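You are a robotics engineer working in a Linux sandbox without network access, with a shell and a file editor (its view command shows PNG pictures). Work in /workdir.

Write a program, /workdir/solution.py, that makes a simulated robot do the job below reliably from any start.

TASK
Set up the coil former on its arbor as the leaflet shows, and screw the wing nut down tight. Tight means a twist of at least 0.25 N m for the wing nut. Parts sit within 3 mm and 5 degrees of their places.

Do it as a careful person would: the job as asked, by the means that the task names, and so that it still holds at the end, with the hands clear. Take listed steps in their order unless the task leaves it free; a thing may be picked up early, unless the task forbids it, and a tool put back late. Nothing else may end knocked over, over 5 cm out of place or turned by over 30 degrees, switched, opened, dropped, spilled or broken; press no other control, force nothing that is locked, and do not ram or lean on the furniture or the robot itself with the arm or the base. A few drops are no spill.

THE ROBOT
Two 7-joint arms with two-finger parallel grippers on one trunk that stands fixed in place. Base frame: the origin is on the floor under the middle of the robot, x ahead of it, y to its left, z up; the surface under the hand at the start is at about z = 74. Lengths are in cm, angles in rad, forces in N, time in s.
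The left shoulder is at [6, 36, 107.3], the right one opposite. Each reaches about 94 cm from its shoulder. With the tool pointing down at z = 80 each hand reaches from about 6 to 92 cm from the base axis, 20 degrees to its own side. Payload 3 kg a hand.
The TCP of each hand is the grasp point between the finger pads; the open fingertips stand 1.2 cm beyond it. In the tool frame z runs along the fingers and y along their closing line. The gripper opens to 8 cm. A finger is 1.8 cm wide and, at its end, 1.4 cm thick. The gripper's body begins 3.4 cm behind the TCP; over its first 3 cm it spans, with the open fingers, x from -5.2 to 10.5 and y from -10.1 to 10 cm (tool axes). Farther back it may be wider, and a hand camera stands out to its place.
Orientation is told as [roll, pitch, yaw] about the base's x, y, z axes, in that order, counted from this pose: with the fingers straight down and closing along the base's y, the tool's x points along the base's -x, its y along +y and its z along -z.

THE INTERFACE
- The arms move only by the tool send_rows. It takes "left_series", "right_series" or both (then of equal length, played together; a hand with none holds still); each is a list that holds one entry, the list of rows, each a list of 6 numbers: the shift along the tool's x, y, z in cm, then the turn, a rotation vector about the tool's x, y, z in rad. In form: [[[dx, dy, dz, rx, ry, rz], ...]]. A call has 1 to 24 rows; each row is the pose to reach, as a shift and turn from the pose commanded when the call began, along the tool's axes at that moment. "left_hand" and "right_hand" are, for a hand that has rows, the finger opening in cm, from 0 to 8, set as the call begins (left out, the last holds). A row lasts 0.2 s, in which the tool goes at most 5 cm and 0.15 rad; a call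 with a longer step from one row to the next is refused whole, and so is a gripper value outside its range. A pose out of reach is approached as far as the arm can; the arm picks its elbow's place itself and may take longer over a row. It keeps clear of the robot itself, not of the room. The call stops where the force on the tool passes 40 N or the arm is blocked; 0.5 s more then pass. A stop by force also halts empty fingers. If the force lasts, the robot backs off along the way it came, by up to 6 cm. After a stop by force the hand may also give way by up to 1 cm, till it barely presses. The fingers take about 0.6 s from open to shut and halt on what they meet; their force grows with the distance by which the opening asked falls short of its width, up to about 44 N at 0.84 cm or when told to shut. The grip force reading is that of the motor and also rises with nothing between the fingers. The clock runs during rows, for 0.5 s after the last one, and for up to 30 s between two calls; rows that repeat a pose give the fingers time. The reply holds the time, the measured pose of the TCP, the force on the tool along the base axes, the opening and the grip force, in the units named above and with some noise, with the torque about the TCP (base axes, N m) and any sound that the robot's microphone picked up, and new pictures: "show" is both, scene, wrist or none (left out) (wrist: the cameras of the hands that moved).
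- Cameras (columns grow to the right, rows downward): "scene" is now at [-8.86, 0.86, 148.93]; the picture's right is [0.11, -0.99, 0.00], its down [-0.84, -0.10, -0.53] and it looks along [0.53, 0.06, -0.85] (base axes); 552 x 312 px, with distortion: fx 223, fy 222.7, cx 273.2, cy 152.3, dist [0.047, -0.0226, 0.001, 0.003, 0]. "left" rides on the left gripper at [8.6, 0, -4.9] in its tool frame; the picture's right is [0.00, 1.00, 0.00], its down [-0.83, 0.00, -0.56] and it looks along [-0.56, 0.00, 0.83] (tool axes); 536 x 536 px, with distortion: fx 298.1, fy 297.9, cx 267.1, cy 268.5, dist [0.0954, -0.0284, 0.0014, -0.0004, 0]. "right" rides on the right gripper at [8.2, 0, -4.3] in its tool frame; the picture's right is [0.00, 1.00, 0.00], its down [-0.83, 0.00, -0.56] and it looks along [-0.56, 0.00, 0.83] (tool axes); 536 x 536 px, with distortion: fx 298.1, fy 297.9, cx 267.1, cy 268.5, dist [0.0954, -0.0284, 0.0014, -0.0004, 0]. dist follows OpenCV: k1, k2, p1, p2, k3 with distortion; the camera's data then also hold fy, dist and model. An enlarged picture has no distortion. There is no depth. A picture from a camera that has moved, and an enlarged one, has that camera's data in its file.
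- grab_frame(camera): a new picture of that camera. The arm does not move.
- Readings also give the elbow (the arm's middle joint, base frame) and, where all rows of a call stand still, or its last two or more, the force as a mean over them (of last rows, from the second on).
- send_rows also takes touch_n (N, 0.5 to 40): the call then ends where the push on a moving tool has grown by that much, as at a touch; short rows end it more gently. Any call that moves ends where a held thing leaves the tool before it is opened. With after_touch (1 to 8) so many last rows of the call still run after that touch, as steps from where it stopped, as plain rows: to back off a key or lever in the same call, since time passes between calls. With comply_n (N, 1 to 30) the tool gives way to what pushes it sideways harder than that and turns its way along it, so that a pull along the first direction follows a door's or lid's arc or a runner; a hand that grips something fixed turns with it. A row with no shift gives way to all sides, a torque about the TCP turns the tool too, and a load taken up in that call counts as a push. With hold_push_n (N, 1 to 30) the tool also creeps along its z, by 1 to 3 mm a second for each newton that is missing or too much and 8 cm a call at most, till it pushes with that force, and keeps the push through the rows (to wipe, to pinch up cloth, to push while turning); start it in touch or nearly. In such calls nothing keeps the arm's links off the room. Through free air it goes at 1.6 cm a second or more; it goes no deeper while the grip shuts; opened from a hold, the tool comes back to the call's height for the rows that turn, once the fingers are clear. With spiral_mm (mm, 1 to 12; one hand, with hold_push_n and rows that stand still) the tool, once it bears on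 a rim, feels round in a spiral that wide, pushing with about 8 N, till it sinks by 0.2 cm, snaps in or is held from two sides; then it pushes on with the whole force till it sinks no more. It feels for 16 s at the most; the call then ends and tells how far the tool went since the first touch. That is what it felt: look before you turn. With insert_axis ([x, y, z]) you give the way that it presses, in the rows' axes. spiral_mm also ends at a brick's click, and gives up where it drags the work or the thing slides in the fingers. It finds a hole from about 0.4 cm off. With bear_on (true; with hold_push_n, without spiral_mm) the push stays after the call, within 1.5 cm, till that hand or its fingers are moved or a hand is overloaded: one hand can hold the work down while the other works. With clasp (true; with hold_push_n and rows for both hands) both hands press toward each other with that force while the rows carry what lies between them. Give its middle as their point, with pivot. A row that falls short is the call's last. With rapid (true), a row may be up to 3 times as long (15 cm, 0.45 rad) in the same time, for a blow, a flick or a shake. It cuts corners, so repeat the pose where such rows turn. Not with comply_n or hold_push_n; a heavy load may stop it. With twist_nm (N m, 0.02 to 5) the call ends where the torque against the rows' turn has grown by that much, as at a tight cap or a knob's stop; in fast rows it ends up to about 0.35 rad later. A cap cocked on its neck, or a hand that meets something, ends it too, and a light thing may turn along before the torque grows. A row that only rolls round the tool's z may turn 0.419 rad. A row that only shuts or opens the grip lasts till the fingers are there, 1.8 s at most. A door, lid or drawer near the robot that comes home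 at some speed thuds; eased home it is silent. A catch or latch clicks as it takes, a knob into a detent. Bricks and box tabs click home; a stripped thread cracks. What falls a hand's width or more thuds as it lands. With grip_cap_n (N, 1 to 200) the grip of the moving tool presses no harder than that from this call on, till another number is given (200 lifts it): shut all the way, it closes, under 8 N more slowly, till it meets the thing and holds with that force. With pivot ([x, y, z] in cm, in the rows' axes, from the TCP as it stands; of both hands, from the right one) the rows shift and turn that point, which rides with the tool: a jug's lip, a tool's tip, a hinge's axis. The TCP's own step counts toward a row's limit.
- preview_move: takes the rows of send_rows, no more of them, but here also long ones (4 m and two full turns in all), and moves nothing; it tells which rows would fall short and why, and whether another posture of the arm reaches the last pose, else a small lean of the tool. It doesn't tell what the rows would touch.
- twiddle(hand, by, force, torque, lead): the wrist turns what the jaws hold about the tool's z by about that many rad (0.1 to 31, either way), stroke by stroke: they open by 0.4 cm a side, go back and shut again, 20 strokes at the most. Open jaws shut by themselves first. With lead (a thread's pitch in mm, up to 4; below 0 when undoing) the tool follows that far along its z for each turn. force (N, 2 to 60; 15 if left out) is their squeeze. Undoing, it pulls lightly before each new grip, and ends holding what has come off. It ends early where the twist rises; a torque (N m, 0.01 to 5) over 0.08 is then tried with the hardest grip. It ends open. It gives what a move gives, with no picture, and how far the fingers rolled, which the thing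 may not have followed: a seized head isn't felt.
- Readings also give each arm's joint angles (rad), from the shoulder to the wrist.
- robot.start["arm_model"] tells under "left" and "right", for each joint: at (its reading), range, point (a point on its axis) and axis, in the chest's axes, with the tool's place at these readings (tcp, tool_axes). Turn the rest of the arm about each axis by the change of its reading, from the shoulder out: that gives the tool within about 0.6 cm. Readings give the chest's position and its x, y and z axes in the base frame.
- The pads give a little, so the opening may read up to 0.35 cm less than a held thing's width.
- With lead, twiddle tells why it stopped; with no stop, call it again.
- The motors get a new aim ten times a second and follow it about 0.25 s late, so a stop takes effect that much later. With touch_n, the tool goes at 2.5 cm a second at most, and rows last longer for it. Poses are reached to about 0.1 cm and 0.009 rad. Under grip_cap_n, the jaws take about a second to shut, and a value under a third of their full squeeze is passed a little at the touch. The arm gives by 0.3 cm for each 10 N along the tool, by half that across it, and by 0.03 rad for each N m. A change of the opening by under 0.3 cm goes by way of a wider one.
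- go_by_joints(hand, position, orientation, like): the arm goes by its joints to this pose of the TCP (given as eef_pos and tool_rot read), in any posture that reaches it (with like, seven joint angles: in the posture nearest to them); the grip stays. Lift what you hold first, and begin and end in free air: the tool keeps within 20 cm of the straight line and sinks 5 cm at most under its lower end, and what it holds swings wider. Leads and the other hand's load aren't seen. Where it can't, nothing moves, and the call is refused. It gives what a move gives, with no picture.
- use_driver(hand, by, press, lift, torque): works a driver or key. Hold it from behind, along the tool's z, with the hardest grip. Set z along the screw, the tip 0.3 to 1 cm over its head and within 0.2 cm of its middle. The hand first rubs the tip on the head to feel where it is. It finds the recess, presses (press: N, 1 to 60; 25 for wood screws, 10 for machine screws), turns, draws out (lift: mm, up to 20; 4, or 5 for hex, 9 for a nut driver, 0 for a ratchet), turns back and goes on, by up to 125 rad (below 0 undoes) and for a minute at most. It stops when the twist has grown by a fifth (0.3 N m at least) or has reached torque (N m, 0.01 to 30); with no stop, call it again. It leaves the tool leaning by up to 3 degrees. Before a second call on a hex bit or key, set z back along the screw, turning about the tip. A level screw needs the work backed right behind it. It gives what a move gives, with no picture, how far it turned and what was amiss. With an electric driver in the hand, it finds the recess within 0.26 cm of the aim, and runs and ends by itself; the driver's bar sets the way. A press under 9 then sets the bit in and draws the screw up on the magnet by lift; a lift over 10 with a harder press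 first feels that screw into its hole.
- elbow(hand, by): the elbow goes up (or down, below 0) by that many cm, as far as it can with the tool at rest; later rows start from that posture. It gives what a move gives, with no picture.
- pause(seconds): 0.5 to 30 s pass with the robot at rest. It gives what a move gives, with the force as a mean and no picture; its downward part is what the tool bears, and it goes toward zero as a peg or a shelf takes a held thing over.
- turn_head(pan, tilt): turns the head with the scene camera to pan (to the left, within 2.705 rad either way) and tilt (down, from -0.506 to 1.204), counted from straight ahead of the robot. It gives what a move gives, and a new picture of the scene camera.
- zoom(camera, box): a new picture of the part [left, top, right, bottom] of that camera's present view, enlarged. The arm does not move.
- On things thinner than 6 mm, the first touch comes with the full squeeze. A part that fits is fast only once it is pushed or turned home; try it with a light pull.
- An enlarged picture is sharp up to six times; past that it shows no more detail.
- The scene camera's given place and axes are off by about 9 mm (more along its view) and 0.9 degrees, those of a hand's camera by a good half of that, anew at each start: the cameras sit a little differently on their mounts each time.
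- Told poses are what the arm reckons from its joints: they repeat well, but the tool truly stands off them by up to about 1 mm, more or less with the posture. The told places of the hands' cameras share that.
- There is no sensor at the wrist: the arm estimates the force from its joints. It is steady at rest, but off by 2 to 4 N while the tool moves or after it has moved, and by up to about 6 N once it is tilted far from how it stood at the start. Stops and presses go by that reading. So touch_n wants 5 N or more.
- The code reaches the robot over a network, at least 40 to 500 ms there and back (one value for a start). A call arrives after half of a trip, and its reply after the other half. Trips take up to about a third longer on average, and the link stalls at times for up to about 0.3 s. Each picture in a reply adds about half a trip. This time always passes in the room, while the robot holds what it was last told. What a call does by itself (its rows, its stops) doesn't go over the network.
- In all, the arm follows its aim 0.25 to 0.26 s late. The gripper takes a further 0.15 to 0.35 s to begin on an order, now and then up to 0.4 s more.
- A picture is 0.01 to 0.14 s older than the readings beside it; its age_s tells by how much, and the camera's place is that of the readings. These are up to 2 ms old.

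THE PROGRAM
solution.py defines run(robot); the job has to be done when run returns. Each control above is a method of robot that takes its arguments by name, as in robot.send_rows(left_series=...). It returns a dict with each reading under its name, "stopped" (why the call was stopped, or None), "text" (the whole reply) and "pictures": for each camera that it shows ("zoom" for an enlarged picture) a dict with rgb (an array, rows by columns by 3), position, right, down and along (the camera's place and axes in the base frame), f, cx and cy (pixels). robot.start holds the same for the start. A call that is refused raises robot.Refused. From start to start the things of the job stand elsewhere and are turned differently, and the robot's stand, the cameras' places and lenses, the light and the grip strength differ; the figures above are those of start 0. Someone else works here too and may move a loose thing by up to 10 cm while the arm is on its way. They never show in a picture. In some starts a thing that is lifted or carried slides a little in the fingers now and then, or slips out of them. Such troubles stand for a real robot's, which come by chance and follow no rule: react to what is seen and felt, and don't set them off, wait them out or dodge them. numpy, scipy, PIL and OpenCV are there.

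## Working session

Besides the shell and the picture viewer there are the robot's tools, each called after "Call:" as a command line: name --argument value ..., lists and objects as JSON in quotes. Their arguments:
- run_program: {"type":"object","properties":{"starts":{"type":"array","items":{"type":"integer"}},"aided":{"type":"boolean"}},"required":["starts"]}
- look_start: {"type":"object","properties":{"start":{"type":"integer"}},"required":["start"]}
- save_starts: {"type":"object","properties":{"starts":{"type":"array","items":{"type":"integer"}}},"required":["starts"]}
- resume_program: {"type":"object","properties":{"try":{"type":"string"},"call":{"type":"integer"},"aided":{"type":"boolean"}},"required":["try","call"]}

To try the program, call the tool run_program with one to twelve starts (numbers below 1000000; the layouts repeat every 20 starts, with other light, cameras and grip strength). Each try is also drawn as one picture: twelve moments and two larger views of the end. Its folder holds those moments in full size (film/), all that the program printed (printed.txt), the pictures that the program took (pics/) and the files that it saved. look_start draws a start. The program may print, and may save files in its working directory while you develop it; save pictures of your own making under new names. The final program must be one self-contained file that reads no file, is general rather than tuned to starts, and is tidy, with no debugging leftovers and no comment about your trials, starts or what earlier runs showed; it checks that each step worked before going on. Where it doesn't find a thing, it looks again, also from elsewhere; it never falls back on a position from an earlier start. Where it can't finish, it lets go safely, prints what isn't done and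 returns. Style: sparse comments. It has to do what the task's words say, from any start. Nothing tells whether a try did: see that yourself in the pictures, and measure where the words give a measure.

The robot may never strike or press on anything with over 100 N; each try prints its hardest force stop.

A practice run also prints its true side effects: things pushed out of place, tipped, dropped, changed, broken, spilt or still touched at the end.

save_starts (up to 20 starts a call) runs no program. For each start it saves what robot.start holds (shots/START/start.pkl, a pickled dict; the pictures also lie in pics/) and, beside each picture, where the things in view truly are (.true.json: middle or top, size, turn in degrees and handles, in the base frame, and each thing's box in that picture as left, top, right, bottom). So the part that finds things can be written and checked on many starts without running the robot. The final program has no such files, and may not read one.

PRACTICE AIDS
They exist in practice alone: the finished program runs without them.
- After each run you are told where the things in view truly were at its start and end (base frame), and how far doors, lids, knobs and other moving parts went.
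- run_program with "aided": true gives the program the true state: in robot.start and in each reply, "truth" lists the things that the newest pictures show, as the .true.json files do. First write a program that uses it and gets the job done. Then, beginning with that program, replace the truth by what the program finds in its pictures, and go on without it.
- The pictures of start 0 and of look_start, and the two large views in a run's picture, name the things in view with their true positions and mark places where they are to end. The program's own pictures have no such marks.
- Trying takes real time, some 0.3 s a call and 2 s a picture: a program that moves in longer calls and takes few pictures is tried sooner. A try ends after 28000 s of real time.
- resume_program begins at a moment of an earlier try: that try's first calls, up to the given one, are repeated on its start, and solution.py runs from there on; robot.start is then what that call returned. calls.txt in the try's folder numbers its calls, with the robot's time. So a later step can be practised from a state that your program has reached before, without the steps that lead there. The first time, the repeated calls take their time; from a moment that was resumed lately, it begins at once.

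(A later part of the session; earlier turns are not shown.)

Call:
run_program --starts '[0,1,2,3,4,5,6,7,8,9,10,11]' --aided true

```text
start 0: the program ran to its end; ended at 492 s after 325 calls; force stops 9, the hardest at 59 N; side effects: none; picture: runs/026_start0/film.png
truly, at the start (base frame, cm): former cheek middle [29.2, 18.9, 75.9], turned -75.0 degrees; large former block middle [27.2, -18.4, 74.8], turned -7.0 degrees; former cheek middle [37.6, 21.5, 75.9], turned -73.0 degrees; small former block middle [28.3, 3.8, 74.8], turned 55.0 degrees; former cheek middle [46.0, 24.2, 75.9], turned -71.0 degrees; clamp collar middle [53.6, 3.3, 74.5], turned 94.0 degrees; wing nut middle [41.3, -17.9, 75.2], turned -123.0 degrees; coil former leaflet middle [67.2, 3.8, 87.3], turned -91.0 degrees; scrap tray middle [48.5, 43.0, 75.2], turned -90.0 degrees; cheek rest middle [37.6, 21.5, 74.8], turned -73.0 degrees; clutch spindle middle [46.0, 57.3, 79.6], turned -90.0 degrees; gear cover middle [46.0, 59.0, 79.8], turned -90.0 degrees; stripped gear middle [46.0, 59.7, 78.6], turned -90.0 degrees; gearbox leaflet middle [68.3, 59.0, 87.3], turned -90.0 degrees
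truly, at the end (base frame, cm): former cheek middle [29.2, 18.9, 75.9], turned -75.0 degrees; large former block middle [46.0, 4.0, 79.5], turned -91.0 degrees; former cheek middle [46.0, 4.0, 78.4], turned -91.0 degrees; small former block middle [28.3, 3.8, 74.8], turned 55.0 degrees; former cheek middle [46.0, 4.0, 80.5], turned -90.0 degrees; clamp collar middle [39.8, -7.9, 74.5], turned 96.0 degrees; wing nut middle [41.3, -17.9, 75.2], turned -123.0 degrees; gear cover middle [46.0, 59.0, 79.8], turned -90.0 degrees; scrap tray middle [48.5, 43.0, 75.2], turned -90.0 degrees; new gear middle [47.0, 73.5, 77.0], turned -90.0 degrees
Trouble: the cheek slipped out of the fingers.
Trouble: the cheek slipped out of the fingers.
Trouble: the cheek slipped out of the fingers.
Trouble: the right hand did not get to its place (stopped in row 3 (right hand): the force on the tool passed its limit at 59 N (the readings are from after the stop); the commanded pose is now the measured one).
Trouble: the right hand did not get to its place (stopped in row 3 (right hand): the force on the tool passed its limit at 55 N (the readings are from after the stop); the commanded pose is now the measured one).
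Trouble: the right hand did not get to its place (stopped in row 3 (right hand): the force on the tool passed its limit at 45 N (the readings are from after the stop); the commanded pose is now the measured one).
Trouble: the right hand did not get to its place (stopped in row 3 (right hand): the force on the tool passed its limit at 45 N (the readings are from after the stop); the commanded pose is now the measured one).
Trouble: the right hand did not get to its place (stopped in row 3 (right hand): the force on the tool passed its limit at 56 N (the readings are from after the stop); the commanded pose is now the measured one).
Trouble: the right hand did not get to its place (stopped in row 3 (right hand): the force on the tool passed its limit at 44 N (the readings are from after the stop); the commanded pose is now the measured one).
Trouble: the right hand did not get to its place (stopped in row 3 (right hand): the force on the tool passed its limit at 45 N (the readings are from after the stop); the commanded pose is now the measured one).
Not done: cheek, small block, cheek, collar, wing nut.

start 1: the program ran to its end; ended at 641 s after 446 calls; force stops 0; side effects: none; picture: runs/026_start1/film.png
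truly, at the start (base frame, cm): former cheek middle [43.9, 28.0, 75.9], turned -84.0 degrees; large former block middle [57.4, -7.9, 74.8], turned 113.0 degrees; former cheek middle [52.6, 29.1, 75.9], turned -82.0 degrees; small former block middle [43.2, 7.4, 74.8], turned 4.0 degrees; former cheek middle [61.3, 30.3, 75.9], turned -80.0 degrees; clamp collar middle [52.5, 3.5, 74.5], turned -82.0 degrees; wing nut middle [47.3, -5.3, 75.2], turned -150.0 degrees; coil former leaflet middle [78.3, 12.1, 87.3], turned -88.0 degrees; cheek rest middle [52.6, 29.1, 74.8], turned -82.0 degrees; scrap tray middle [58.5, 53.0, 75.2], turned -90.0 degrees; clutch spindle middle [56.0, 67.3, 79.6], turned -90.0 degrees; gear cover middle [56.0, 69.0, 79.8], turned -90.0 degrees
truly, at the end (base frame, cm): former cheek middle [56.0, 14.0, 80.5], turned -90.0 degrees; former cheek middle [56.0, 14.0, 82.6], turned -90.0 degrees; former cheek middle [56.0, 14.0, 78.4], turned -90.0 degrees; clamp collar middle [56.0, 14.0, 83.4], turned -98.0 degrees; wing nut middle [43.4, 8.0, 75.0], turned -75.0 degrees; gear cover middle [56.0, 69.0, 79.8], turned -90.0 degrees; scrap tray middle [58.5, 53.0, 75.2], turned -90.0 degrees
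Trouble: row 12 steps farther than a row can; nothing moved.
Trouble: the cheek slipped out of the fingers.
Trouble: the large block slipped out of the fingers.
Trouble: the cheek slipped out of the fingers.
Trouble: the cheek slipped out of the fingers.
Trouble: the small block slipped out of the fingers.
Trouble: the collar slipped out of the fingers.
Trouble: the wing nut slipped out of the fingers.
Trouble: there is no free place for the wing nut.
Trouble: there is no free place for the wing nut.
Trouble: there is no free place for the wing nut.
Trouble: there is no free place for the wing nut.
Trouble: there is no free place for the wing nut.
Trouble: there is no free place for the wing nut.
Trouble: there is no free place for the wing nut.
Trouble: there is no free place for the wing nut.
Not done: wing nut.

start 2: the program ran to its end; ended at 208 s after 114 calls; force stops 0; side effects: none; picture: runs/026_start2/film.png
truly, at the start (base frame, cm): former cheek middle [34.8, 9.8, 75.9], turned -94.0 degrees; large former block middle [50.6, -36.2, 74.8], turned -138.0 degrees; former cheek middle [43.6, 9.4, 75.9], turned -92.0 degrees; small former block middle [42.0, -17.3, 74.8], turned 46.0 degrees; former cheek middle [52.4, 9.1, 75.9], turned -90.0 degrees; clamp collar middle [38.5, -5.6, 74.5], turned -14.0 degrees; wing nut middle [47.2, 0.6, 75.2], turned 170.0 degrees; coil former leaflet middle [73.5, -8.3, 87.3], turned -92.0 degrees; gearbox leaflet middle [73.4, 44.0, 87.3], turned -90.0 degrees; clutch spindle middle [51.0, 42.3, 79.6], turned -90.0 degrees; gear cover middle [51.0, 44.0, 79.8], turned -90.0 degrees; stripped gear middle [51.0, 44.7, 78.6], turned -90.0 degrees; scrap tray middle [53.5, 28.0, 75.2],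 turned -90.0 degrees
truly, at the end (base frame, cm): former cheek middle [34.8, 9.8, 75.9], turned -94.0 degrees; large former block middle [50.6, -36.2, 74.8], turned -138.0 degrees; former cheek middle [43.6, 9.4, 75.9], turned -92.0 degrees; small former block middle [42.0, -17.3, 74.8], turned 46.0 degrees; former cheek middle [64.2, -13.1, 76.4], turned -92.0 degrees; clamp collar middle [38.5, -5.6, 74.5], turned -14.0 degrees; wing nut middle [44.9, 1.0, 75.2], turned 170.0 degrees; gear cover middle [51.0, 44.0, 79.8], turned -90.0 degrees; clutch spindle middle [51.0, 42.3, 79.6], turned -90.0 degrees; new gear middle [52.0, 58.5, 77.0], turned -90.0 degrees; gear block middle [52.0, 58.5, 74.9], turned -90.0 degrees
Trouble: the cheek slipped out of the fingers.
Trouble: the cheek is out of reach.
Trouble: the cheek is out of reach.
Trouble: the cheek is out of reach.
Trouble: the cheek is out of reach.
Trouble: the cheek is out of reach.
Trouble: the cheek is out of reach.
Trouble: the cheek is out of reach.
Trouble: the cheek is out of reach.
Trouble: the cheek is out of reach.
Trouble: the cheek is out of reach.
Trouble: the cheek is out of reach.
Trouble: the cheek is out of reach.
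Trouble: the cheek is out of reach.
Trouble: the cheek is out of reach.
Not done: cheek, large block, cheek, small block, cheek, collar, wing nut.

start 3: the program ran to its end; ended at 878 s after 572 calls; force stops 1, the hardest at 40 N; side effects: none; picture: runs/026_start3/film.png
truly, at the start (base frame, cm): former cheek middle [33.7, 24.5, 75.9], turned -78.0 degrees; large former block middle [46.9, -11.8, 74.8], turned -77.0 degrees; former cheek middle [42.3, 26.7, 75.9], turned -76.0 degrees; small former block middle [27.4, 9.9, 74.8], turned 114.0 degrees; former cheek middle [50.8, 28.8, 75.9], turned -74.0 degrees; clamp collar middle [41.0, -1.9, 74.5], turned 91.0 degrees; wing nut middle [35.2, -6.0, 75.2], turned -91.0 degrees; coil former leaflet middle [67.5, 9.3, 87.3], turned -91.0 degrees; clutch spindle middle [46.0, 62.3, 79.6], turned -90.0 degrees; scrap tray middle [48.5, 48.0, 75.2], turned -90.0 degrees; gear cover middle [46.0, 64.0, 79.8], turned -90.0 degrees; stripped gear middle [46.0, 64.7, 78.6], turned -90.0 degrees; cheek rest middle [42.3, 26.7, 74.8], turned -76.0 degrees; gearbox leaflet middle [68.3, 64.0, 87.3], turned -90.0 degrees; new gear middle [47.0, 78.5, 77.0], turned -90.0 degrees; gear block middle [47.0, 78.5, 74.9], turned -90.0 degrees
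truly, at the end (base frame, cm): former cheek middle [46.0, 9.0, 80.5], turned -90.0 degrees; former cheek middle [46.0, 9.0, 78.4], turned -90.0 degrees; small former block middle [46.0, 9.0, 81.6], turned 90.0 degrees; former cheek middle [46.0, 9.0, 82.6], turned -90.0 degrees; clamp collar middle [46.0, 9.0, 83.4], turned 92.0 degrees; wing nut middle [46.0, 9.0, 85.1], turned -166.0 degrees; clutch spindle middle [46.0, 62.3, 79.6], turned -90.0 degrees; gear cover middle [46.0, 64.0, 79.8], turned -90.0 degrees; scrap tray middle [48.5, 48.0, 75.2], turned -90.0 degrees; cheek rest middle [42.3, 26.7, 74.8], turned -76.0 degrees
Trouble: the hand met something over the large block.
Trouble: the large block slipped out of the fingers.
Trouble: the cheek slipped out of the fingers.
Trouble: the small block slipped out of the fingers.
Trouble: the small block slipped out of the fingers.
Trouble: the small block slipped out of the fingers.
Trouble: the cheek slipped out of the fingers.
Trouble: the cheek is not where it was.
The wing nut took a twist of 0.61 N m.
Done: the former is built and the wing nut is tight.

start 4: the program ran to its end; ended at 689 s after 494 calls; force stops 0; side effects: none; picture: runs/026_start4/film.png
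truly, at the start (base frame, cm): former cheek middle [28.1, 26.5, 75.9], turned -108.0 degrees; large former block middle [38.0, -6.2, 74.8], turned -156.0 degrees; former cheek middle [36.5, 24.0, 75.9], turned -106.0 degrees; small former block middle [29.9, 3.5, 74.8], turned -16.0 degrees; former cheek middle [45.0, 21.6, 75.9], turned -104.0 degrees; clamp collar middle [32.4, 10.7, 74.5], turned -151.0 degrees; wing nut middle [26.6, -19.7, 75.2], turned 64.0 degrees; clutch spindle middle [46.0, 57.3, 79.6], turned -90.0 degrees; gear cover middle [46.0, 59.0, 79.8], turned -90.0 degrees; scrap tray middle [48.5, 43.0, 75.2], turned -90.0 degrees; stripped gear middle [46.0, 59.7, 78.6], turned -90.0 degrees; gearbox leaflet middle [68.4, 59.0, 87.3], turned -90.0 degrees; coil former leaflet middle [68.7, 1.5, 87.3], turned -91.0 degrees; cheek rest middle [36.5, 24.0, 74.8], turned -106.0 degrees; new gear middle [47.0, 73.5, 77.0], turned -90.0 degrees; gear block middle [47.0, 73.5, 74.9], turned -90.0 degrees
truly, at the end (base frame, cm): former cheek middle [46.0, 4.0, 82.6], turned -90.0 degrees; large former block middle [46.0, 4.0, 79.5], turned -90.0 degrees; former cheek middle [46.0, 4.0, 80.5], turned -90.0 degrees; small former block middle [46.0, 4.0, 81.6], turned -90.0 degrees; former cheek middle [46.0, 4.0, 78.4], turned -90.0 degrees; clamp collar middle [46.0, 4.0, 83.4], turned -151.0 degrees; wing nut middle [46.0, 4.0, 85.1], turned 5.0 degrees; gear cover middle [46.0, 59.0, 79.8], turned -90.0 degrees; scrap tray middle [48.5, 43.0, 75.2], turned -90.0 degrees; new gear middle [47.0, 73.5, 77.0], turned -90.0 degrees; gearbox leaflet middle [68.4, 59.0, 87.3], turned -90.0 degrees
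Trouble: the cheek is not where it was.
Trouble: the cheek is not where it was.
Trouble: the cheek is not where it was.
Trouble: the large block slipped out of the fingers.
Trouble: the cheek slipped out of the fingers.
Trouble: the cheek slipped out of the fingers.
Trouble: the collar slipped out of the fingers.
The wing nut took a twist of 0.90 N m.
Done: the former is built and the wing nut is tight.

start 5: the program ran to its end; ended at 510 s after 305 calls; force stops 0; side effects: none; picture: runs/026_start5/film.png
truly, at the start (base frame, cm): former cheek middle [38.4, 17.7, 75.9], turned -118.0 degrees; large former block middle [35.3, -4.2, 74.8], turned 113.0 degrees; former cheek middle [46.3, 13.8, 75.9], turned -116.0 degrees; small former block middle [44.3, -9.2, 74.8], turned -143.0 degrees; former cheek middle [54.1, 9.8, 75.9], turned -114.0 degrees; clamp collar middle [42.2, -18.2, 74.5], turned 112.0 degrees; wing nut middle [55.8, -20.7, 75.2], turned 62.0 degrees; scrap tray middle [53.5, 33.0, 75.2], turned -90.0 degrees; cheek rest middle [46.3, 13.8, 74.8], turned -116.0 degrees; clutch spindle middle [51.0, 47.3, 79.6], turned -90.0 degrees; coil former leaflet middle [72.6, -3.9, 87.3], turned -92.0 degrees; gear cover middle [51.0, 49.0, 79.8], turned -90.0 degrees; gearbox leaflet middle [73.4, 49.0, 87.3], turned -90.0 degrees
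truly, at the end (base frame, cm): former cheek middle [51.0, -6.0, 82.6], turned -90.0 degrees; large former block middle [51.0, -6.0, 79.5], turned 90.0 degrees; former cheek middle [51.0, -6.0, 80.5], turned -90.0 degrees; small former block middle [51.0, -6.0, 81.6], turned 90.0 degrees; former cheek middle [51.0, -6.0, 78.4], turned -90.0 degrees; clamp collar middle [51.0, -6.0, 83.3], turned 113.0 degrees; wing nut middle [50.6, -9.1, 84.4], turned 53.0 degrees; gear cover middle [51.0, 49.0, 79.8], turned -90.0 degrees; clutch spindle middle [51.0, 47.3, 79.6], turned -90.0 degrees; new gear middle [52.0, 63.5, 77.0], turned -90.0 degrees; gear block middle [52.0, 63.5, 74.9], turned -90.0 degrees; scrap tray middle [53.5, 33.0, 75.2], turned -90.0 degrees
Trouble: the cheek slipped out of the fingers.
Trouble: the large block slipped out of the fingers.
Trouble: the collar slipped out of the fingers.
Trouble: the wing nut slipped out of the fingers.
Trouble: there is no free place for the wing nut.
Trouble: there is no free place for the wing nut.
Trouble: there is no free place for the wing nut.
Trouble: there is no free place for the wing nut.
Trouble: there is no free place for the wing nut.
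Trouble: there is no free place for the wing nut.
Trouble: there is no free place for the wing nut.
Trouble: there is no free place for the wing nut.
Not done: wing nut.

start 6: the program ran to its end; ended at 1020 s after 594 calls; force stops 1, the hardest at 40 N; side effects: none; picture: runs/026_start6/film.png
truly, at the start (base frame, cm): former cheek middle [38.9, 25.7, 75.9], turned -96.0 degrees; large former block middle [43.5, 13.0, 74.8], turned -74.0 degrees; former cheek middle [47.7, 25.1, 75.9], turned -94.0 degrees; small former block middle [43.8, -2.3, 74.8], turned 115.0 degrees; former cheek middle [56.5, 24.5, 75.9], turned -92.0 degrees; clamp collar middle [36.4, 7.4, 74.5], turned 64.0 degrees; wing nut middle [33.9, -6.4, 75.2], turned -46.0 degrees; scrap tray middle [53.5, 48.0, 75.2], turned -90.0 degrees; coil former leaflet middle [72.4, 10.3, 87.3], turned -91.0 degrees; clutch spindle middle [51.0, 62.3, 79.6], turned -90.0 degrees; gear cover middle [51.0, 64.0, 79.8], turned -90.0 degrees; stripped gear middle [51.0, 64.7, 78.6], turned -90.0 degrees; cheek rest middle [47.7, 25.1, 74.8], turned -94.0 degrees; gearbox leaflet middle [73.3, 64.0, 87.3], turned -90.0 degrees
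truly, at the end (base frame, cm): former cheek middle [51.0, 9.0, 82.6], turned -90.0 degrees; former cheek middle [51.0, 9.0, 78.4], turned -90.0 degrees; small former block middle [51.0, 9.0, 81.6], turned 90.0 degrees; former cheek middle [51.0, 9.0, 80.5], turned -90.0 degrees; clamp collar middle [51.0, 9.0, 83.4], turned 65.0 degrees; wing nut middle [51.0, 9.0, 85.1], turned -129.0 degrees; clutch spindle middle [51.0, 62.3, 79.6], turned -90.0 degrees; gear cover middle [51.0, 64.0, 79.8], turned -90.0 degrees; scrap tray middle [53.5, 48.0, 75.2], turned -90.0 degrees
Trouble: the large block slipped out of the fingers.
Trouble: the cheek slipped out of the fingers.
Trouble: the small block slipped out of the fingers.
Trouble: the cheek slipped out of the fingers.
The wing nut took a twist of 0.79 N m.
Done: the former is built and the wing nut is tight.

start 7: the program ran to its end; ended at 982 s after 569 calls; force stops 0; side effects: none; picture: runs/026_start7/film.png
truly, at the start (base frame, cm): former cheek middle [32.8, 16.8, 75.9], turned -92.0 degrees; large former block middle [46.2, -23.9, 74.8], turned 178.0 degrees; former cheek middle [41.6, 16.8, 75.9], turned -90.0 degrees; small former block middle [46.8, -15.7, 74.8], turned -29.0 degrees; former cheek middle [50.4, 16.8, 75.9], turned -88.0 degrees; clamp collar middle [57.8, -13.5, 74.5], turned 40.0 degrees; wing nut middle [37.2, -15.8, 75.2], turned -125.0 degrees; scrap tray middle [53.5, 38.0, 75.2], turned -90.0 degrees; clutch spindle middle [51.0, 52.3, 79.6], turned -90.0 degrees; cheek rest middle [41.6, 16.8, 74.8], turned -90.0 degrees; gear cover middle [51.0, 54.0, 79.8], turned -90.0 degrees; stripped gear middle [51.0, 54.7, 78.6], turned -90.0 degrees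; coil former leaflet middle [72.4, 0.5, 87.3], turned -89.0 degrees; gearbox leaflet middle [73.4, 54.0, 87.3], turned -90.0 degrees
truly, at the end (base frame, cm): former cheek middle [51.0, -1.0, 82.6], turned -90.0 degrees; large former block middle [51.0, -1.0, 79.5], turned 90.0 degrees; former cheek middle [51.0, -1.0, 80.5], turned -90.0 degrees; small former block middle [51.0, -1.0, 81.6], turned -90.0 degrees; former cheek middle [51.0, -1.0, 78.4], turned -90.0 degrees; clamp collar middle [51.0, -1.0, 83.4], turned 39.0 degrees; wing nut middle [51.0, -1.0, 85.1], turned -165.0 degrees; gear cover middle [51.0, 54.0, 79.8], turned -90.0 degrees; clutch spindle middle [51.0, 52.3, 79.6], turned -90.0 degrees; scrap tray middle [53.5, 38.0, 75.2], turned -90.0 degrees; new gear middle [52.0, 68.5, 77.0], turned -90.0 degrees; gear block middle [52.0, 68.5, 74.9], turned -90.0 degrees
Trouble: the cheek slipped out of the fingers.
Trouble: the cheek does not sit in the fingers as it should.
Trouble: the large block slipped out of the fingers.
Trouble: the cheek slipped out of the fingers.
Trouble: the cheek slipped out of the fingers.
The wing nut took a twist of 0.69 N m.
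Done: the former is built and the wing nut is tight.

start 8: the program ran to its end; ended at 1616 s after 877 calls; force stops 1, the hardest at 40 N; side effects: none; picture: runs/026_start8/film.png
truly, at the start (base frame, cm): former cheek middle [34.8, 23.1, 75.9], turned -72.0 degrees; large former block middle [36.8, 2.6, 74.8], turned 155.0 degrees; former cheek middle [43.1, 26.1, 75.9], turned -70.0 degrees; small former block middle [46.1, -8.5, 74.8], turned 54.0 degrees; former cheek middle [51.4, 29.0, 75.9], turned -68.0 degrees; clamp collar middle [57.6, 5.9, 74.5], turned 96.0 degrees; wing nut middle [36.7, 11.6, 75.2], turned -162.0 degrees; coil former leaflet middle [72.9, 10.6, 87.3], turned -87.0 degrees; clutch spindle middle [51.0, 62.3, 79.6], turned -90.0 degrees; gear cover middle [51.0, 64.0, 79.8], turned -90.0 degrees; scrap tray middle [53.5, 48.0, 75.2], turned -90.0 degrees; stripped gear middle [51.0, 64.7, 78.6], turned -90.0 degrees; cheek rest middle [43.1, 26.1, 74.8], turned -70.0 degrees
truly, at the end (base frame, cm): former cheek middle [51.0, 9.0, 82.6], turned -90.0 degrees; former cheek middle [51.0, 9.0, 80.5], turned -90.0 degrees; former cheek middle [51.0, 9.0, 78.4], turned -90.0 degrees; clamp collar middle [51.0, 9.1, 83.4], turned 71.0 degrees; wing nut middle [51.0, 9.0, 85.1], turned 168.0 degrees; gear cover middle [51.0, 64.0, 79.8], turned -90.0 degrees; scrap tray middle [53.5, 48.0, 75.2], turned -90.0 degrees; cheek rest middle [42.9, 26.4, 74.8], turned -70.0 degrees
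Trouble: the collar is not where it was.
Trouble: the cheek slipped out of the fingers.
Trouble: the fingers missed the cheek.
Trouble: the cheek slipped out of the fingers.
Trouble: the cheek is not where it was.
Trouble: the collar slipped out of the fingers.
Trouble: the wing nut is not where it was.
Trouble: the wing nut slipped out of the fingers.
The wing nut took a twist of -0.01 N m.
The wing nut took a twist of 0.14 N m.
The wing nut took a twist of 0.66 N m.
Done: the former is built and the wing nut is tight.

start 9: the program ran to its end; ended at 989 s after 680 calls; force stops 0; side effects: none; picture: runs/026_start9/film.png
truly, at the start (base frame, cm): former cheek middle [29.1, 16.0, 75.9], turned -106.0 degrees; large former block middle [36.2, -6.1, 74.8], turned -70.0 degrees; former cheek middle [37.7, 13.8, 75.9], turned -104.0 degrees; small former block middle [46.2, -26.2, 74.8], turned 109.0 degrees; former cheek middle [46.2, 11.6, 75.9], turned -102.0 degrees; clamp collar middle [33.3, -22.9, 74.5], turned -76.0 degrees; wing nut middle [54.0, -2.4, 75.2], turned 55.0 degrees; coil former leaflet middle [68.1, -2.7, 87.3], turned -90.0 degrees; scrap tray middle [48.5, 33.0, 75.2], turned -90.0 degrees; clutch spindle middle [46.0, 47.3, 79.6], turned -90.0 degrees; gear cover middle [46.0, 49.0, 79.8], turned -90.0 degrees; cheek rest middle [37.7, 13.8, 74.8], turned -104.0 degrees; gearbox leaflet middle [68.4, 49.0, 87.3], turned -90.0 degrees; stripped gear middle [46.0, 49.7, 78.6], turned -90.0 degrees
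truly, at the end (base frame, cm): former cheek middle [46.0, -6.0, 80.5], turned -90.0 degrees; former cheek middle [46.0, -6.0, 78.4], turned -90.0 degrees; former cheek middle [46.0, -6.0, 82.6], turned -90.0 degrees; clamp collar middle [46.0, -6.0, 83.4], turned -76.0 degrees; wing nut middle [46.0, -6.0, 85.1], turned 94.0 degrees; gear cover middle [46.0, 49.0, 79.8], turned -90.0 degrees; new gear middle [47.0, 63.5, 77.0], turned -90.0 degrees; gear block middle [47.0, 63.5, 74.9], turned -90.0 degrees; scrap tray middle [48.3, 33.7, 75.2], turned -87.0 degrees; gearbox leaflet middle [68.4, 49.0, 87.3], turned -90.0 degrees
Trouble: the cheek is not where it was.
Trouble: the cheek is not where it was.
Trouble: the cheek is not where it was.
Trouble: the cheek slipped out of the fingers.
Trouble: the cheek is not where it was.
Trouble: the large block slipped out of the fingers.
Trouble: the small block slipped out of the fingers.
Trouble: the collar slipped out of the fingers.
Trouble: the wing nut slipped out of the fingers.
The wing nut took a twist of 0.91 N m.
Done: the former is built and the wing nut is tight.

start 10: the program ran to its end; ended at 1103 s after 673 calls; force stops 1, the hardest at 40 N; side effects: none; picture: runs/026_start10/film.png
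truly, at the start (base frame, cm): former cheek middle [56.8, 17.1, 75.9], turned -72.0 degrees; large former block middle [60.2, 5.4, 74.8], turned 167.0 degrees; former cheek middle [65.1, 20.1, 75.9], turned -70.0 degrees; small former block middle [59.5, -19.4, 74.8], turned -39.0 degrees; former cheek middle [73.4, 23.0, 75.9], turned -68.0 degrees; clamp collar middle [73.9, -12.7, 74.5], turned 1.0 degrees; wing nut middle [68.8, -22.0, 75.2], turned 67.0 degrees; cheek rest middle [65.1, 20.1, 74.8], turned -70.0 degrees; scrap tray middle [73.5, 38.0, 75.2], turned -90.0 degrees; coil former leaflet middle [93.8, -2.9, 87.3], turned -89.0 degrees; clutch spindle middle [71.0, 52.3, 79.6], turned -90.0 degrees; gear cover middle [71.0, 54.0, 79.8], turned -90.0 degrees; stripped gear middle [71.0, 54.7, 78.6], turned -90.0 degrees
truly, at the end (base frame, cm): former cheek middle [71.0, -1.0, 80.5], turned -90.0 degrees; large former block middle [71.0, -1.0, 79.5], turned 90.0 degrees; former cheek middle [71.0, -1.0, 78.4], turned -90.0 degrees; small former block middle [71.0, -1.0, 81.6], turned -90.0 degrees; former cheek middle [71.0, -1.0, 82.6], turned -90.0 degrees; clamp collar middle [71.0, -1.0, 83.4], turned 0.0 degrees; wing nut middle [71.0, -1.0, 85.1], turned 7.0 degrees
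Trouble: the cheek slipped out of the fingers.
Trouble: the cheek slipped out of the fingers.
Trouble: the cheek slipped out of the fingers.
Trouble: the cheek slipped out of the fingers.
The wing nut took a twist of 0.10 N m.
The wing nut took a twist of 0.38 N m.
The wing nut took a twist of 0.23 N m.
The wing nut took a twist of 0.10 N m.
Trouble: the wing nut does not run down.
The wing nut took a twist of 0.10 N m.
The wing nut took a twist of 0.14 N m.
The wing nut took a twist of 0.04 N m.
The wing nut took a twist of 0.05 N m.
The wing nut took a twist of 0.11 N m.
Trouble: the wing nut does not run down.
The wing nut took a twist of 0.99 N m.
Done: the former is built and the wing nut is tight.

start 11: the program ran to its end; ended at 1111 s after 706 calls; force stops 0; side effects: none; picture: runs/026_start11/film.png
truly, at the start (base frame, cm): former cheek middle [38.0, 14.1, 75.9], turned -89.0 degrees; large former block middle [44.1, -23.9, 74.8], turned 169.0 degrees; former cheek middle [46.8, 14.5, 75.9], turned -87.0 degrees; small former block middle [58.1, -22.1, 74.8], turned -145.0 degrees; former cheek middle [55.6, 14.9, 75.9], turned -85.0 degrees; clamp collar middle [46.1, 1.0, 74.5], turned 11.0 degrees; wing nut middle [48.3, -11.5, 75.2], turned 23.0 degrees; coil former leaflet middle [78.9, 0.6, 87.3], turned -91.0 degrees; cheek rest middle [46.8, 14.5, 74.8], turned -87.0 degrees; scrap tray middle [58.5, 38.0, 75.2], turned -90.0 degrees; clutch spindle middle [56.0, 52.3, 79.6], turned -90.0 degrees
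truly, at the end (base frame, cm): former cheek middle [56.0, -0.9, 82.6], turned -90.0 degrees; large former block middle [56.0, -1.0, 79.5], turned -90.0 degrees; former cheek middle [56.0, -1.0, 80.5], turned -90.0 degrees; small former block middle [56.0, -0.9, 81.6], turned -90.0 degrees; former cheek middle [56.0, -1.0, 78.4], turned -90.0 degrees; clamp collar middle [56.0, -1.0, 83.4], turned 11.0 degrees; wing nut middle [56.0, -1.0, 85.1], turned 3.0 degrees; gear cover middle [56.0, 54.0, 79.8], turned -90.0 degrees
Trouble: the cheek slipped out of the fingers.
Trouble: the cheek is not where it was.
Trouble: the cheek is not where it was.
Trouble: the large block slipped out of the fingers.
Trouble: the large block is not where it was.
Trouble: the cheek slipped out of the fingers.
Trouble: the small block slipped out of the fingers.
Trouble: the small block slipped out of the fingers.
Trouble: the cheek slipped out of the fingers.
Trouble: the collar slipped out of the fingers.
The wing nut took a twist of 0.86 N m.
Done: the former is built and the wing nut is tight.
```

```bash
cd /workdir && for s in 0 1 2 5; do python3 dev/tr.py runs/026_start$s | grep -v preview | cut -c1-150 | head -70; done
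```

```text
== runs/026_start0
#61 lay_down (built 0 wall 122)
#78 f021_collar True sup [0.86, 0.86, 0.86, 0.86, 0.86, 0.86] [11.96 -6.15 0.08] yaw 0.50 tilt 0.00 err [-0.1 -0.04 0.02] yaw 22.6 tt 0
#89 TESTDROP cheek [ 0.48 -0.14 13.06] yaw -0.00 tilt 3.04
#109 f031_cheek True sup [0.63, 0.63, 0.63, 0.63, 0.63] [-3.75 -9.93 0.06] yaw -0.06 tilt 0.01 err [-0.18 -0.03 0.05] yaw -0.4 tt 180
#118 lay_down (built 0 wall 242)
  #120 r n12  -> [  2.21 -14.56   4.13]  row 8 : the held thing left the tool
#139 f041_cheek True sup [0.74, 0.74, 0.74, 0.74, 0.74] [ -2.99 -10.53 0.05] yaw 3.10 tilt 0.01 err [-0.18 0.02 0.04] yaw -0.2 tt 180
#185 TESTDROP cheek [ 0.52 0.33 13.09] yaw -3.14 tilt 3.02
#206 f058_cheek True sup [0.7, 0.7, 0.7, 0.7, 0.7] [2.83 5.25 0.71] yaw 0.07 tilt 0.21 err [ 0.01 -0.07 -0.01] yaw -0.3 tt 12
#206 nudge cheek (built 2 wall 456)
  #213 l n10  -> [4.87 7.5  1.86]  row 8 : the force on the tool passed its limit at 40 N (the readings are from after the stop)
#231 f064_cheek True sup [0.66, 0.66, 0.66, 0.66, 0.66] [3.91 6.54 0.05] yaw 0.05 tilt 0.00 err [ 0.05 -0.05 0.04] yaw 0.1 tt 0
#231 nudge cheek (built 2 wall 511)
#257 f070_cheek True sup [0.73, 0.73, 0.72, 0.73, 0.72] [9.69 6.62 0.08] yaw 0.05 tilt 0.01 err [ 0.02 -0.03 0.07] yaw -0.0 tt 0
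#257 nudge cheek (built 2 wall 577)
#283 f076_cheek True sup [0.67, 0.67, 0.67, 0.67, 0.67] [13.3 3.21 0.09] yaw 0.03 tilt 0.00 err [ 0.01 -0.03 0.08] yaw -0.1 tt 0
  #299 r n5  -> [-0.05  0.12 10.23]  row 3 : the force on the tool passed its limit at 59 N (the readings are from after the stop)
#299 Trouble: the right hand did not get to its place (stopped in row 3 (right hand): the force on the tool passed its limit at 59 N (the readings are
#300 lay_down (built 2 wall 680)
  #302 r n19  -> [-0.05  0.12 10.24]  row 3 : the force on the tool passed its limit at 55 N (the readings are from after the stop
#302 Trouble: the right hand did not get to its place (stopped in row 3 (right hand): the force on the tool passed its limit at 55 N (the readings are
#303 lay_down (built 2 wall 684)
  #305 r n19  -> [-0.05  0.12 10.24]  row 3 : the force on the tool passed its limit at 45 N (the readings are from after the stop
#305 Trouble: the right hand did not get to its place (stopped in row 3 (right hand): the force on the tool passed its limit at 45 N (the readings are
#306 lay_down (built 2 wall 687)
  #308 r n19  -> [-0.04  0.12 10.25]  row 3 : the force on the tool passed its limit at 45 N (the readings are from after the stop
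#308 Trouble: the right hand did not get to its place (stopped in row 3 (right hand): the force on the tool passed its limit at 45 N (the readings are
#309 lay_down (built 2 wall 690)
  #311 r n19  -> [-0.04  0.12 10.25]  row 3 : the force on the tool passed its limit at 56 N (the readings are from after the stop
#311 Trouble: the right hand did not get to its place (stopped in row 3 (right hand): the force on the tool passed its limit at 56 N (the readings are
#312 lay_down (built 2 wall 693)
  #314 r n19  -> [-0.04  0.12 10.25]  row 3 : the force on the tool passed its limit at 44 N (the readings are from after the stop
#314 Trouble: the right hand did not get to its place (stopped in row 3 (right hand): the force on the tool passed its limit at 44 N (the readings are
#315 lay_down (built 2 wall 696)
  #317 r n19  -> [-0.04  0.12 10.26]  row 3 : the force on the tool passed its limit at 45 N (the readings are from after the stop
#317 Trouble: the right hand did not get to its place (stopped in row 3 (right hand): the force on the tool passed its limit at 45 N (the readings are
#318 lay_down (built 2 wall 700)
  #320 r n19  -> [-0.04  0.12 10.26]  row 3 : the force on the tool passed its limit at 45 N (the readings are from after the stop
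#325 Not done: cheek, small block, cheek, collar, wing nut.
#325 cpu 64.197441634 wall 710.2494397163391
== runs/026_start1
#56 Trouble: row 12 steps farther than a row can; nothing moved.
#58 lay_down (built 0 wall 116)
#78 f019_cheek True sup [0.65, 0.64, 0.64, 0.64, 0.64, 0.64] [ 15.04 -17.96 0.09] yaw -3.00 tilt 0.00 err [-0.03 -0.04 0.07] yaw -0.2 tt 0
  #88 l n13  -> [-0.67  0.13 13.06]  row 13 : the held thing left the tool
#108 f029_cheek True sup [0.75, 0.75, 0.75, 0.75, 0.75] [-13.04 5.07 1.82] yaw 3.12 tilt 0.00 err [ 0. -0.04 0.1 ] yaw -0.4 tt 0
#135 TESTDROP large block [ 2.41 0.11 14.1 ] yaw -3.10 tilt 3.13
#156 f042_large True sup [0.76, 0.76, 0.76, 0.76, 0.76] [18.2 0.17 0.08] yaw 2.82 tilt 0.01 err [-0.01 -0.06 0.01] yaw -0.6 tt 180
  #182 l n14  -> [-2.91 -2.54 13.03]  row 13 : the held thing left the tool
#199 f054_cheek True sup [0.68, 0.68, 0.68, 0.68, 0.68] [-8.81 -7.39 1.78] yaw -2.98 tilt 2.92 err [ 0.02 -0.07 -0.04] yaw 0.2 tt 13
  #208 l n11  -> [-6.05 -5.11 13.61]  row 8 : the held thing left the tool
#225 f061_cheek True sup [0.72, 0.72, 0.72, 0.72, 0.72] [-9.15 -7.68 1.34] yaw 0.16 tilt 0.23 err [-0.05 -0.05 0.02] yaw 0.3 tt 13
  #252 l n4  -> [ 2.95 -5.87 13.94] [0.003, 0.003, -0.822] F[0.5, -2.2, 1.6] Mz 0.02 w4.25 g0.0 q3 -0.0  ['heard: thud']
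#252 TESTDROP small block [ 3. -5.87 13.89] yaw -2.39 tilt 3.14
#269 f071_small True sup [0.86, 0.86, 0.86, 0.86, 0.86] [ 3.95 -7.6 0.05] yaw -2.13 tilt 0.01 err [-0.02 -0.08 -0.03] yaw -0.1 tt 0
#278 lay_down (built 3 wall 601)
#292 f074_small True sup [0.87, 0.87, 0.87, 0.87, 0.87, 0.87] [ 2.9 -12. 0.07] yaw 1.02 tilt 0.01 err [-0.03 -0.12 -0. ] yaw -0.8 tt 0
  #335 l n12  -> [ 8.14 -2.69 13.76]  row 8 : the held thing left the tool
#350 f087_collar True sup [0.84, 0.84, 0.83, 0.83, 0.84] [ 9.23 -3.06 0.08] yaw -0.55 tilt 0.00 err [ 0.01 -0.08 0.01] yaw -22.5 tt 0
#384 TESTDROP wing nut [-0.61 -0.28 13.64] yaw -0.19 tilt 3.03
#398 f096_wing True sup [0.82, 0.82, 0.82, 0.82, 0.82] [ 4.61 -8.67 1.55] yaw 0.27 tilt 2.16 err [-0.2 -0. 0.04] yaw -0.5 tt 124
#408 lay_down (built 6 wall 861)
#425 f098_wing True sup [0.3, 0.84, 0.84, 0.84, 0.84, 0.84] [ 5.73 -11.52 1.07] yaw -2.87 tilt 1.57 err [-0. -0.08 0. ] yaw 0.5 tt 90
#433 lay_down (built 6 wall 901)
#433 Trouble: there is no free place for the wing nut.
#434 lay_down (built 6 wall 903)
#434 Trouble: there is no free place for the wing nut.
#435 lay_down (built 6 wall 905)
#435 Trouble: there is no free place for the wing nut.
#436 lay_down (built 6 wall 907)
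#436 Trouble: there is no free place for the wing nut.
#437 lay_down (built 6 wall 909)
#437 Trouble: there is no free place for the wing nut.
#438 lay_down (built 6 wall 911)
#438 Trouble: there is no free place for the wing nut.
#439 lay_down (built 6 wall 913)
#439 Trouble: there is no free place for the wing nut.
#440 lay_down (built 6 wall 915)
#440 Trouble: there is no free place for the wing nut.
#441 lay_down (built 6 wall 917)
#446 Not done: wing nut.
#446 cpu 77.085347597 wall 928.2168002128601
== runs/026_start2
#53 lay_down (built 0 wall 109)
#68 f019_wing True sup [0.81, 0.81, 0.8, 0.81, 0.81, 0.81] [-11.92 -6.13 0.07] yaw -1.74 tilt 0.01 err [-0.1 -0.08 0.08] yaw 0.1 tt 0
#79 TESTDROP cheek [-0.21 0.11 13.1 ] yaw -0.00 tilt 3.13
#99 f029_cheek False sup [0.13, 0.15, 0.15, 0.14, 0.16] [ 3.24 5.66 10.58] yaw -1.10 tilt 0.71 err [-7.51 -1.23 8.39] yaw -61.2 tt 56
#111 f031_cheek True sup [0.8, 0.8, 0.8, 0.8, 0.8] [ 2.07 13.47 2.31] yaw -0.04 tilt 0.97 err [-0.07 -0.06 0.06] yaw -0.5 tt 56
#111 nudge cheek (built 0 wall 239)
#111 nudge cheek (built 0 wall 242)
#111 Trouble: the cheek is out of reach.
#111 nudge cheek (built 0 wall 244)
#111 nudge cheek (built 0 wall 246)
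#111 Trouble: the cheek is out of reach.
#111 nudge cheek (built 0 wall 248)
#111 nudge cheek (built 0 wall 250)
#111 Trouble: the cheek is out of reach.
#111 nudge cheek (built 0 wall 253)
#111 nudge cheek (built 0 wall 254)
#111 Trouble: the cheek is out of reach.
#111 nudge cheek (built 0 wall 257)
#111 nudge cheek (built 0 wall 260)
#111 Trouble: the cheek is out of reach.
#111 nudge cheek (built 0 wall 263)
#111 nudge cheek (built 0 wall 266)
#111 Trouble: the cheek is out of reach.
#111 nudge cheek (built 0 wall 269)
#111 nudge cheek (built 0 wall 271)
#111 Trouble: the cheek is out of reach.
#111 nudge cheek (built 0 wall 273)
#111 nudge cheek (built 0 wall 275)
#111 Trouble: the cheek is out of reach.
#111 nudge cheek (built 0 wall 278)
#111 nudge cheek (built 0 wall 282)
#111 Trouble: the cheek is out of reach.
#111 nudge cheek (built 0 wall 285)
#111 nudge cheek (built 0 wall 287)
#111 Trouble: the cheek is out of reach.
#111 nudge cheek (built 0 wall 291)
#111 nudge cheek (built 0 wall 296)
#111 Trouble: the cheek is out of reach.
#111 nudge cheek (built 0 wall 301)
#111 nudge cheek (built 0 wall 304)
#111 Trouble: the cheek is out of reach.
#111 nudge cheek (built 0 wall 306)
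#111 nudge cheek (built 0 wall 308)
#111 Trouble: the cheek is out of reach.
#111 nudge cheek (built 0 wall 309)
#111 nudge cheek (built 0 wall 311)
#111 Trouble: the cheek is out of reach.
#114 Not done: cheek, large block, cheek, small block, cheek, collar, wing nut.
#114 cpu 79.926231696 wall 343.96437430381775
== runs/026_start5
#57 TESTDROP cheek [-0.2 0.61 13.1 ] yaw -0.00 tilt 3.02
#79 f026_cheek True sup [0.73, 0.73, 0.73, 0.73, 0.73] [-7.47 6.98 0.99] yaw -2.81 tilt 0.18 err [ 0.14 0.11 -0.02] yaw -0.1 tt 10
#87 lay_down (built 0 wall 189)
#103 f028_cheek True sup [0.71, 0.71, 0.71, 0.71, 0.71, 0.71] [ 8.98 -17.81 0.09] yaw -2.75 tilt 0.01 err [0.04 0.15 0.02] yaw 0.5 tt 0
#130 TESTDROP large block [-1.17 -9.03 14.08] yaw -2.92 tilt 3.13
#149 f041_large True sup [0.74, 0.75, 0.74, 0.74, 0.75] [ -1.18 -11.08 0.09] yaw -2.85 tilt 0.00 err [ 0.03 0.15 -0.03] yaw 0.0 tt 0
#226 TESTDROP collar [ 6.88 -5.02 13.64] yaw 1.57 tilt 3.14
#245 f062_collar True sup [0.87, 0.87, 0.87, 0.87, 0.86] [ 6.82 -4.72 0.58] yaw -0.19 tilt 0.29 err [0.13 0.04 0.01] yaw -32.8 tt 17
#271 TESTDROP wing nut [ 0.3 -0. 13.62] yaw -0.41 tilt 3.13
#285 f069_wing True sup [0.85, 0.85, 0.85, 0.85, 0.85] [ 1.51 -0.37 10.89] yaw 2.51 tilt 1.28 err [0.12 0.06 0.08] yaw -0.2 tt 74
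#292 lay_down (built 6 wall 685)
#292 Trouble: there is no free place for the wing nut.
#293 lay_down (built 6 wall 688)
#293 Trouble: there is no free place for the wing nut.
#294 lay_down (built 6 wall 690)
#294 Trouble: there is no free place for the wing nut.
#295 lay_down (built 6 wall 691)
#295 Trouble: there is no free place for the wing nut.
#296 lay_down (built 6 wall 694)
#296 Trouble: there is no free place for the wing nut.
#297 lay_down (built 6 wall 696)
#297 Trouble: there is no free place for the wing nut.
#298 lay_down (built 6 wall 699)
#298 Trouble: there is no free place for the wing nut.
#299 lay_down (built 6 wall 701)
#299 Trouble: there is no free place for the wing nut.
#300 lay_down (built 6 wall 703)
#305 Not done: wing nut.
#305 cpu 46.927085948 wall 730.009242773056
```

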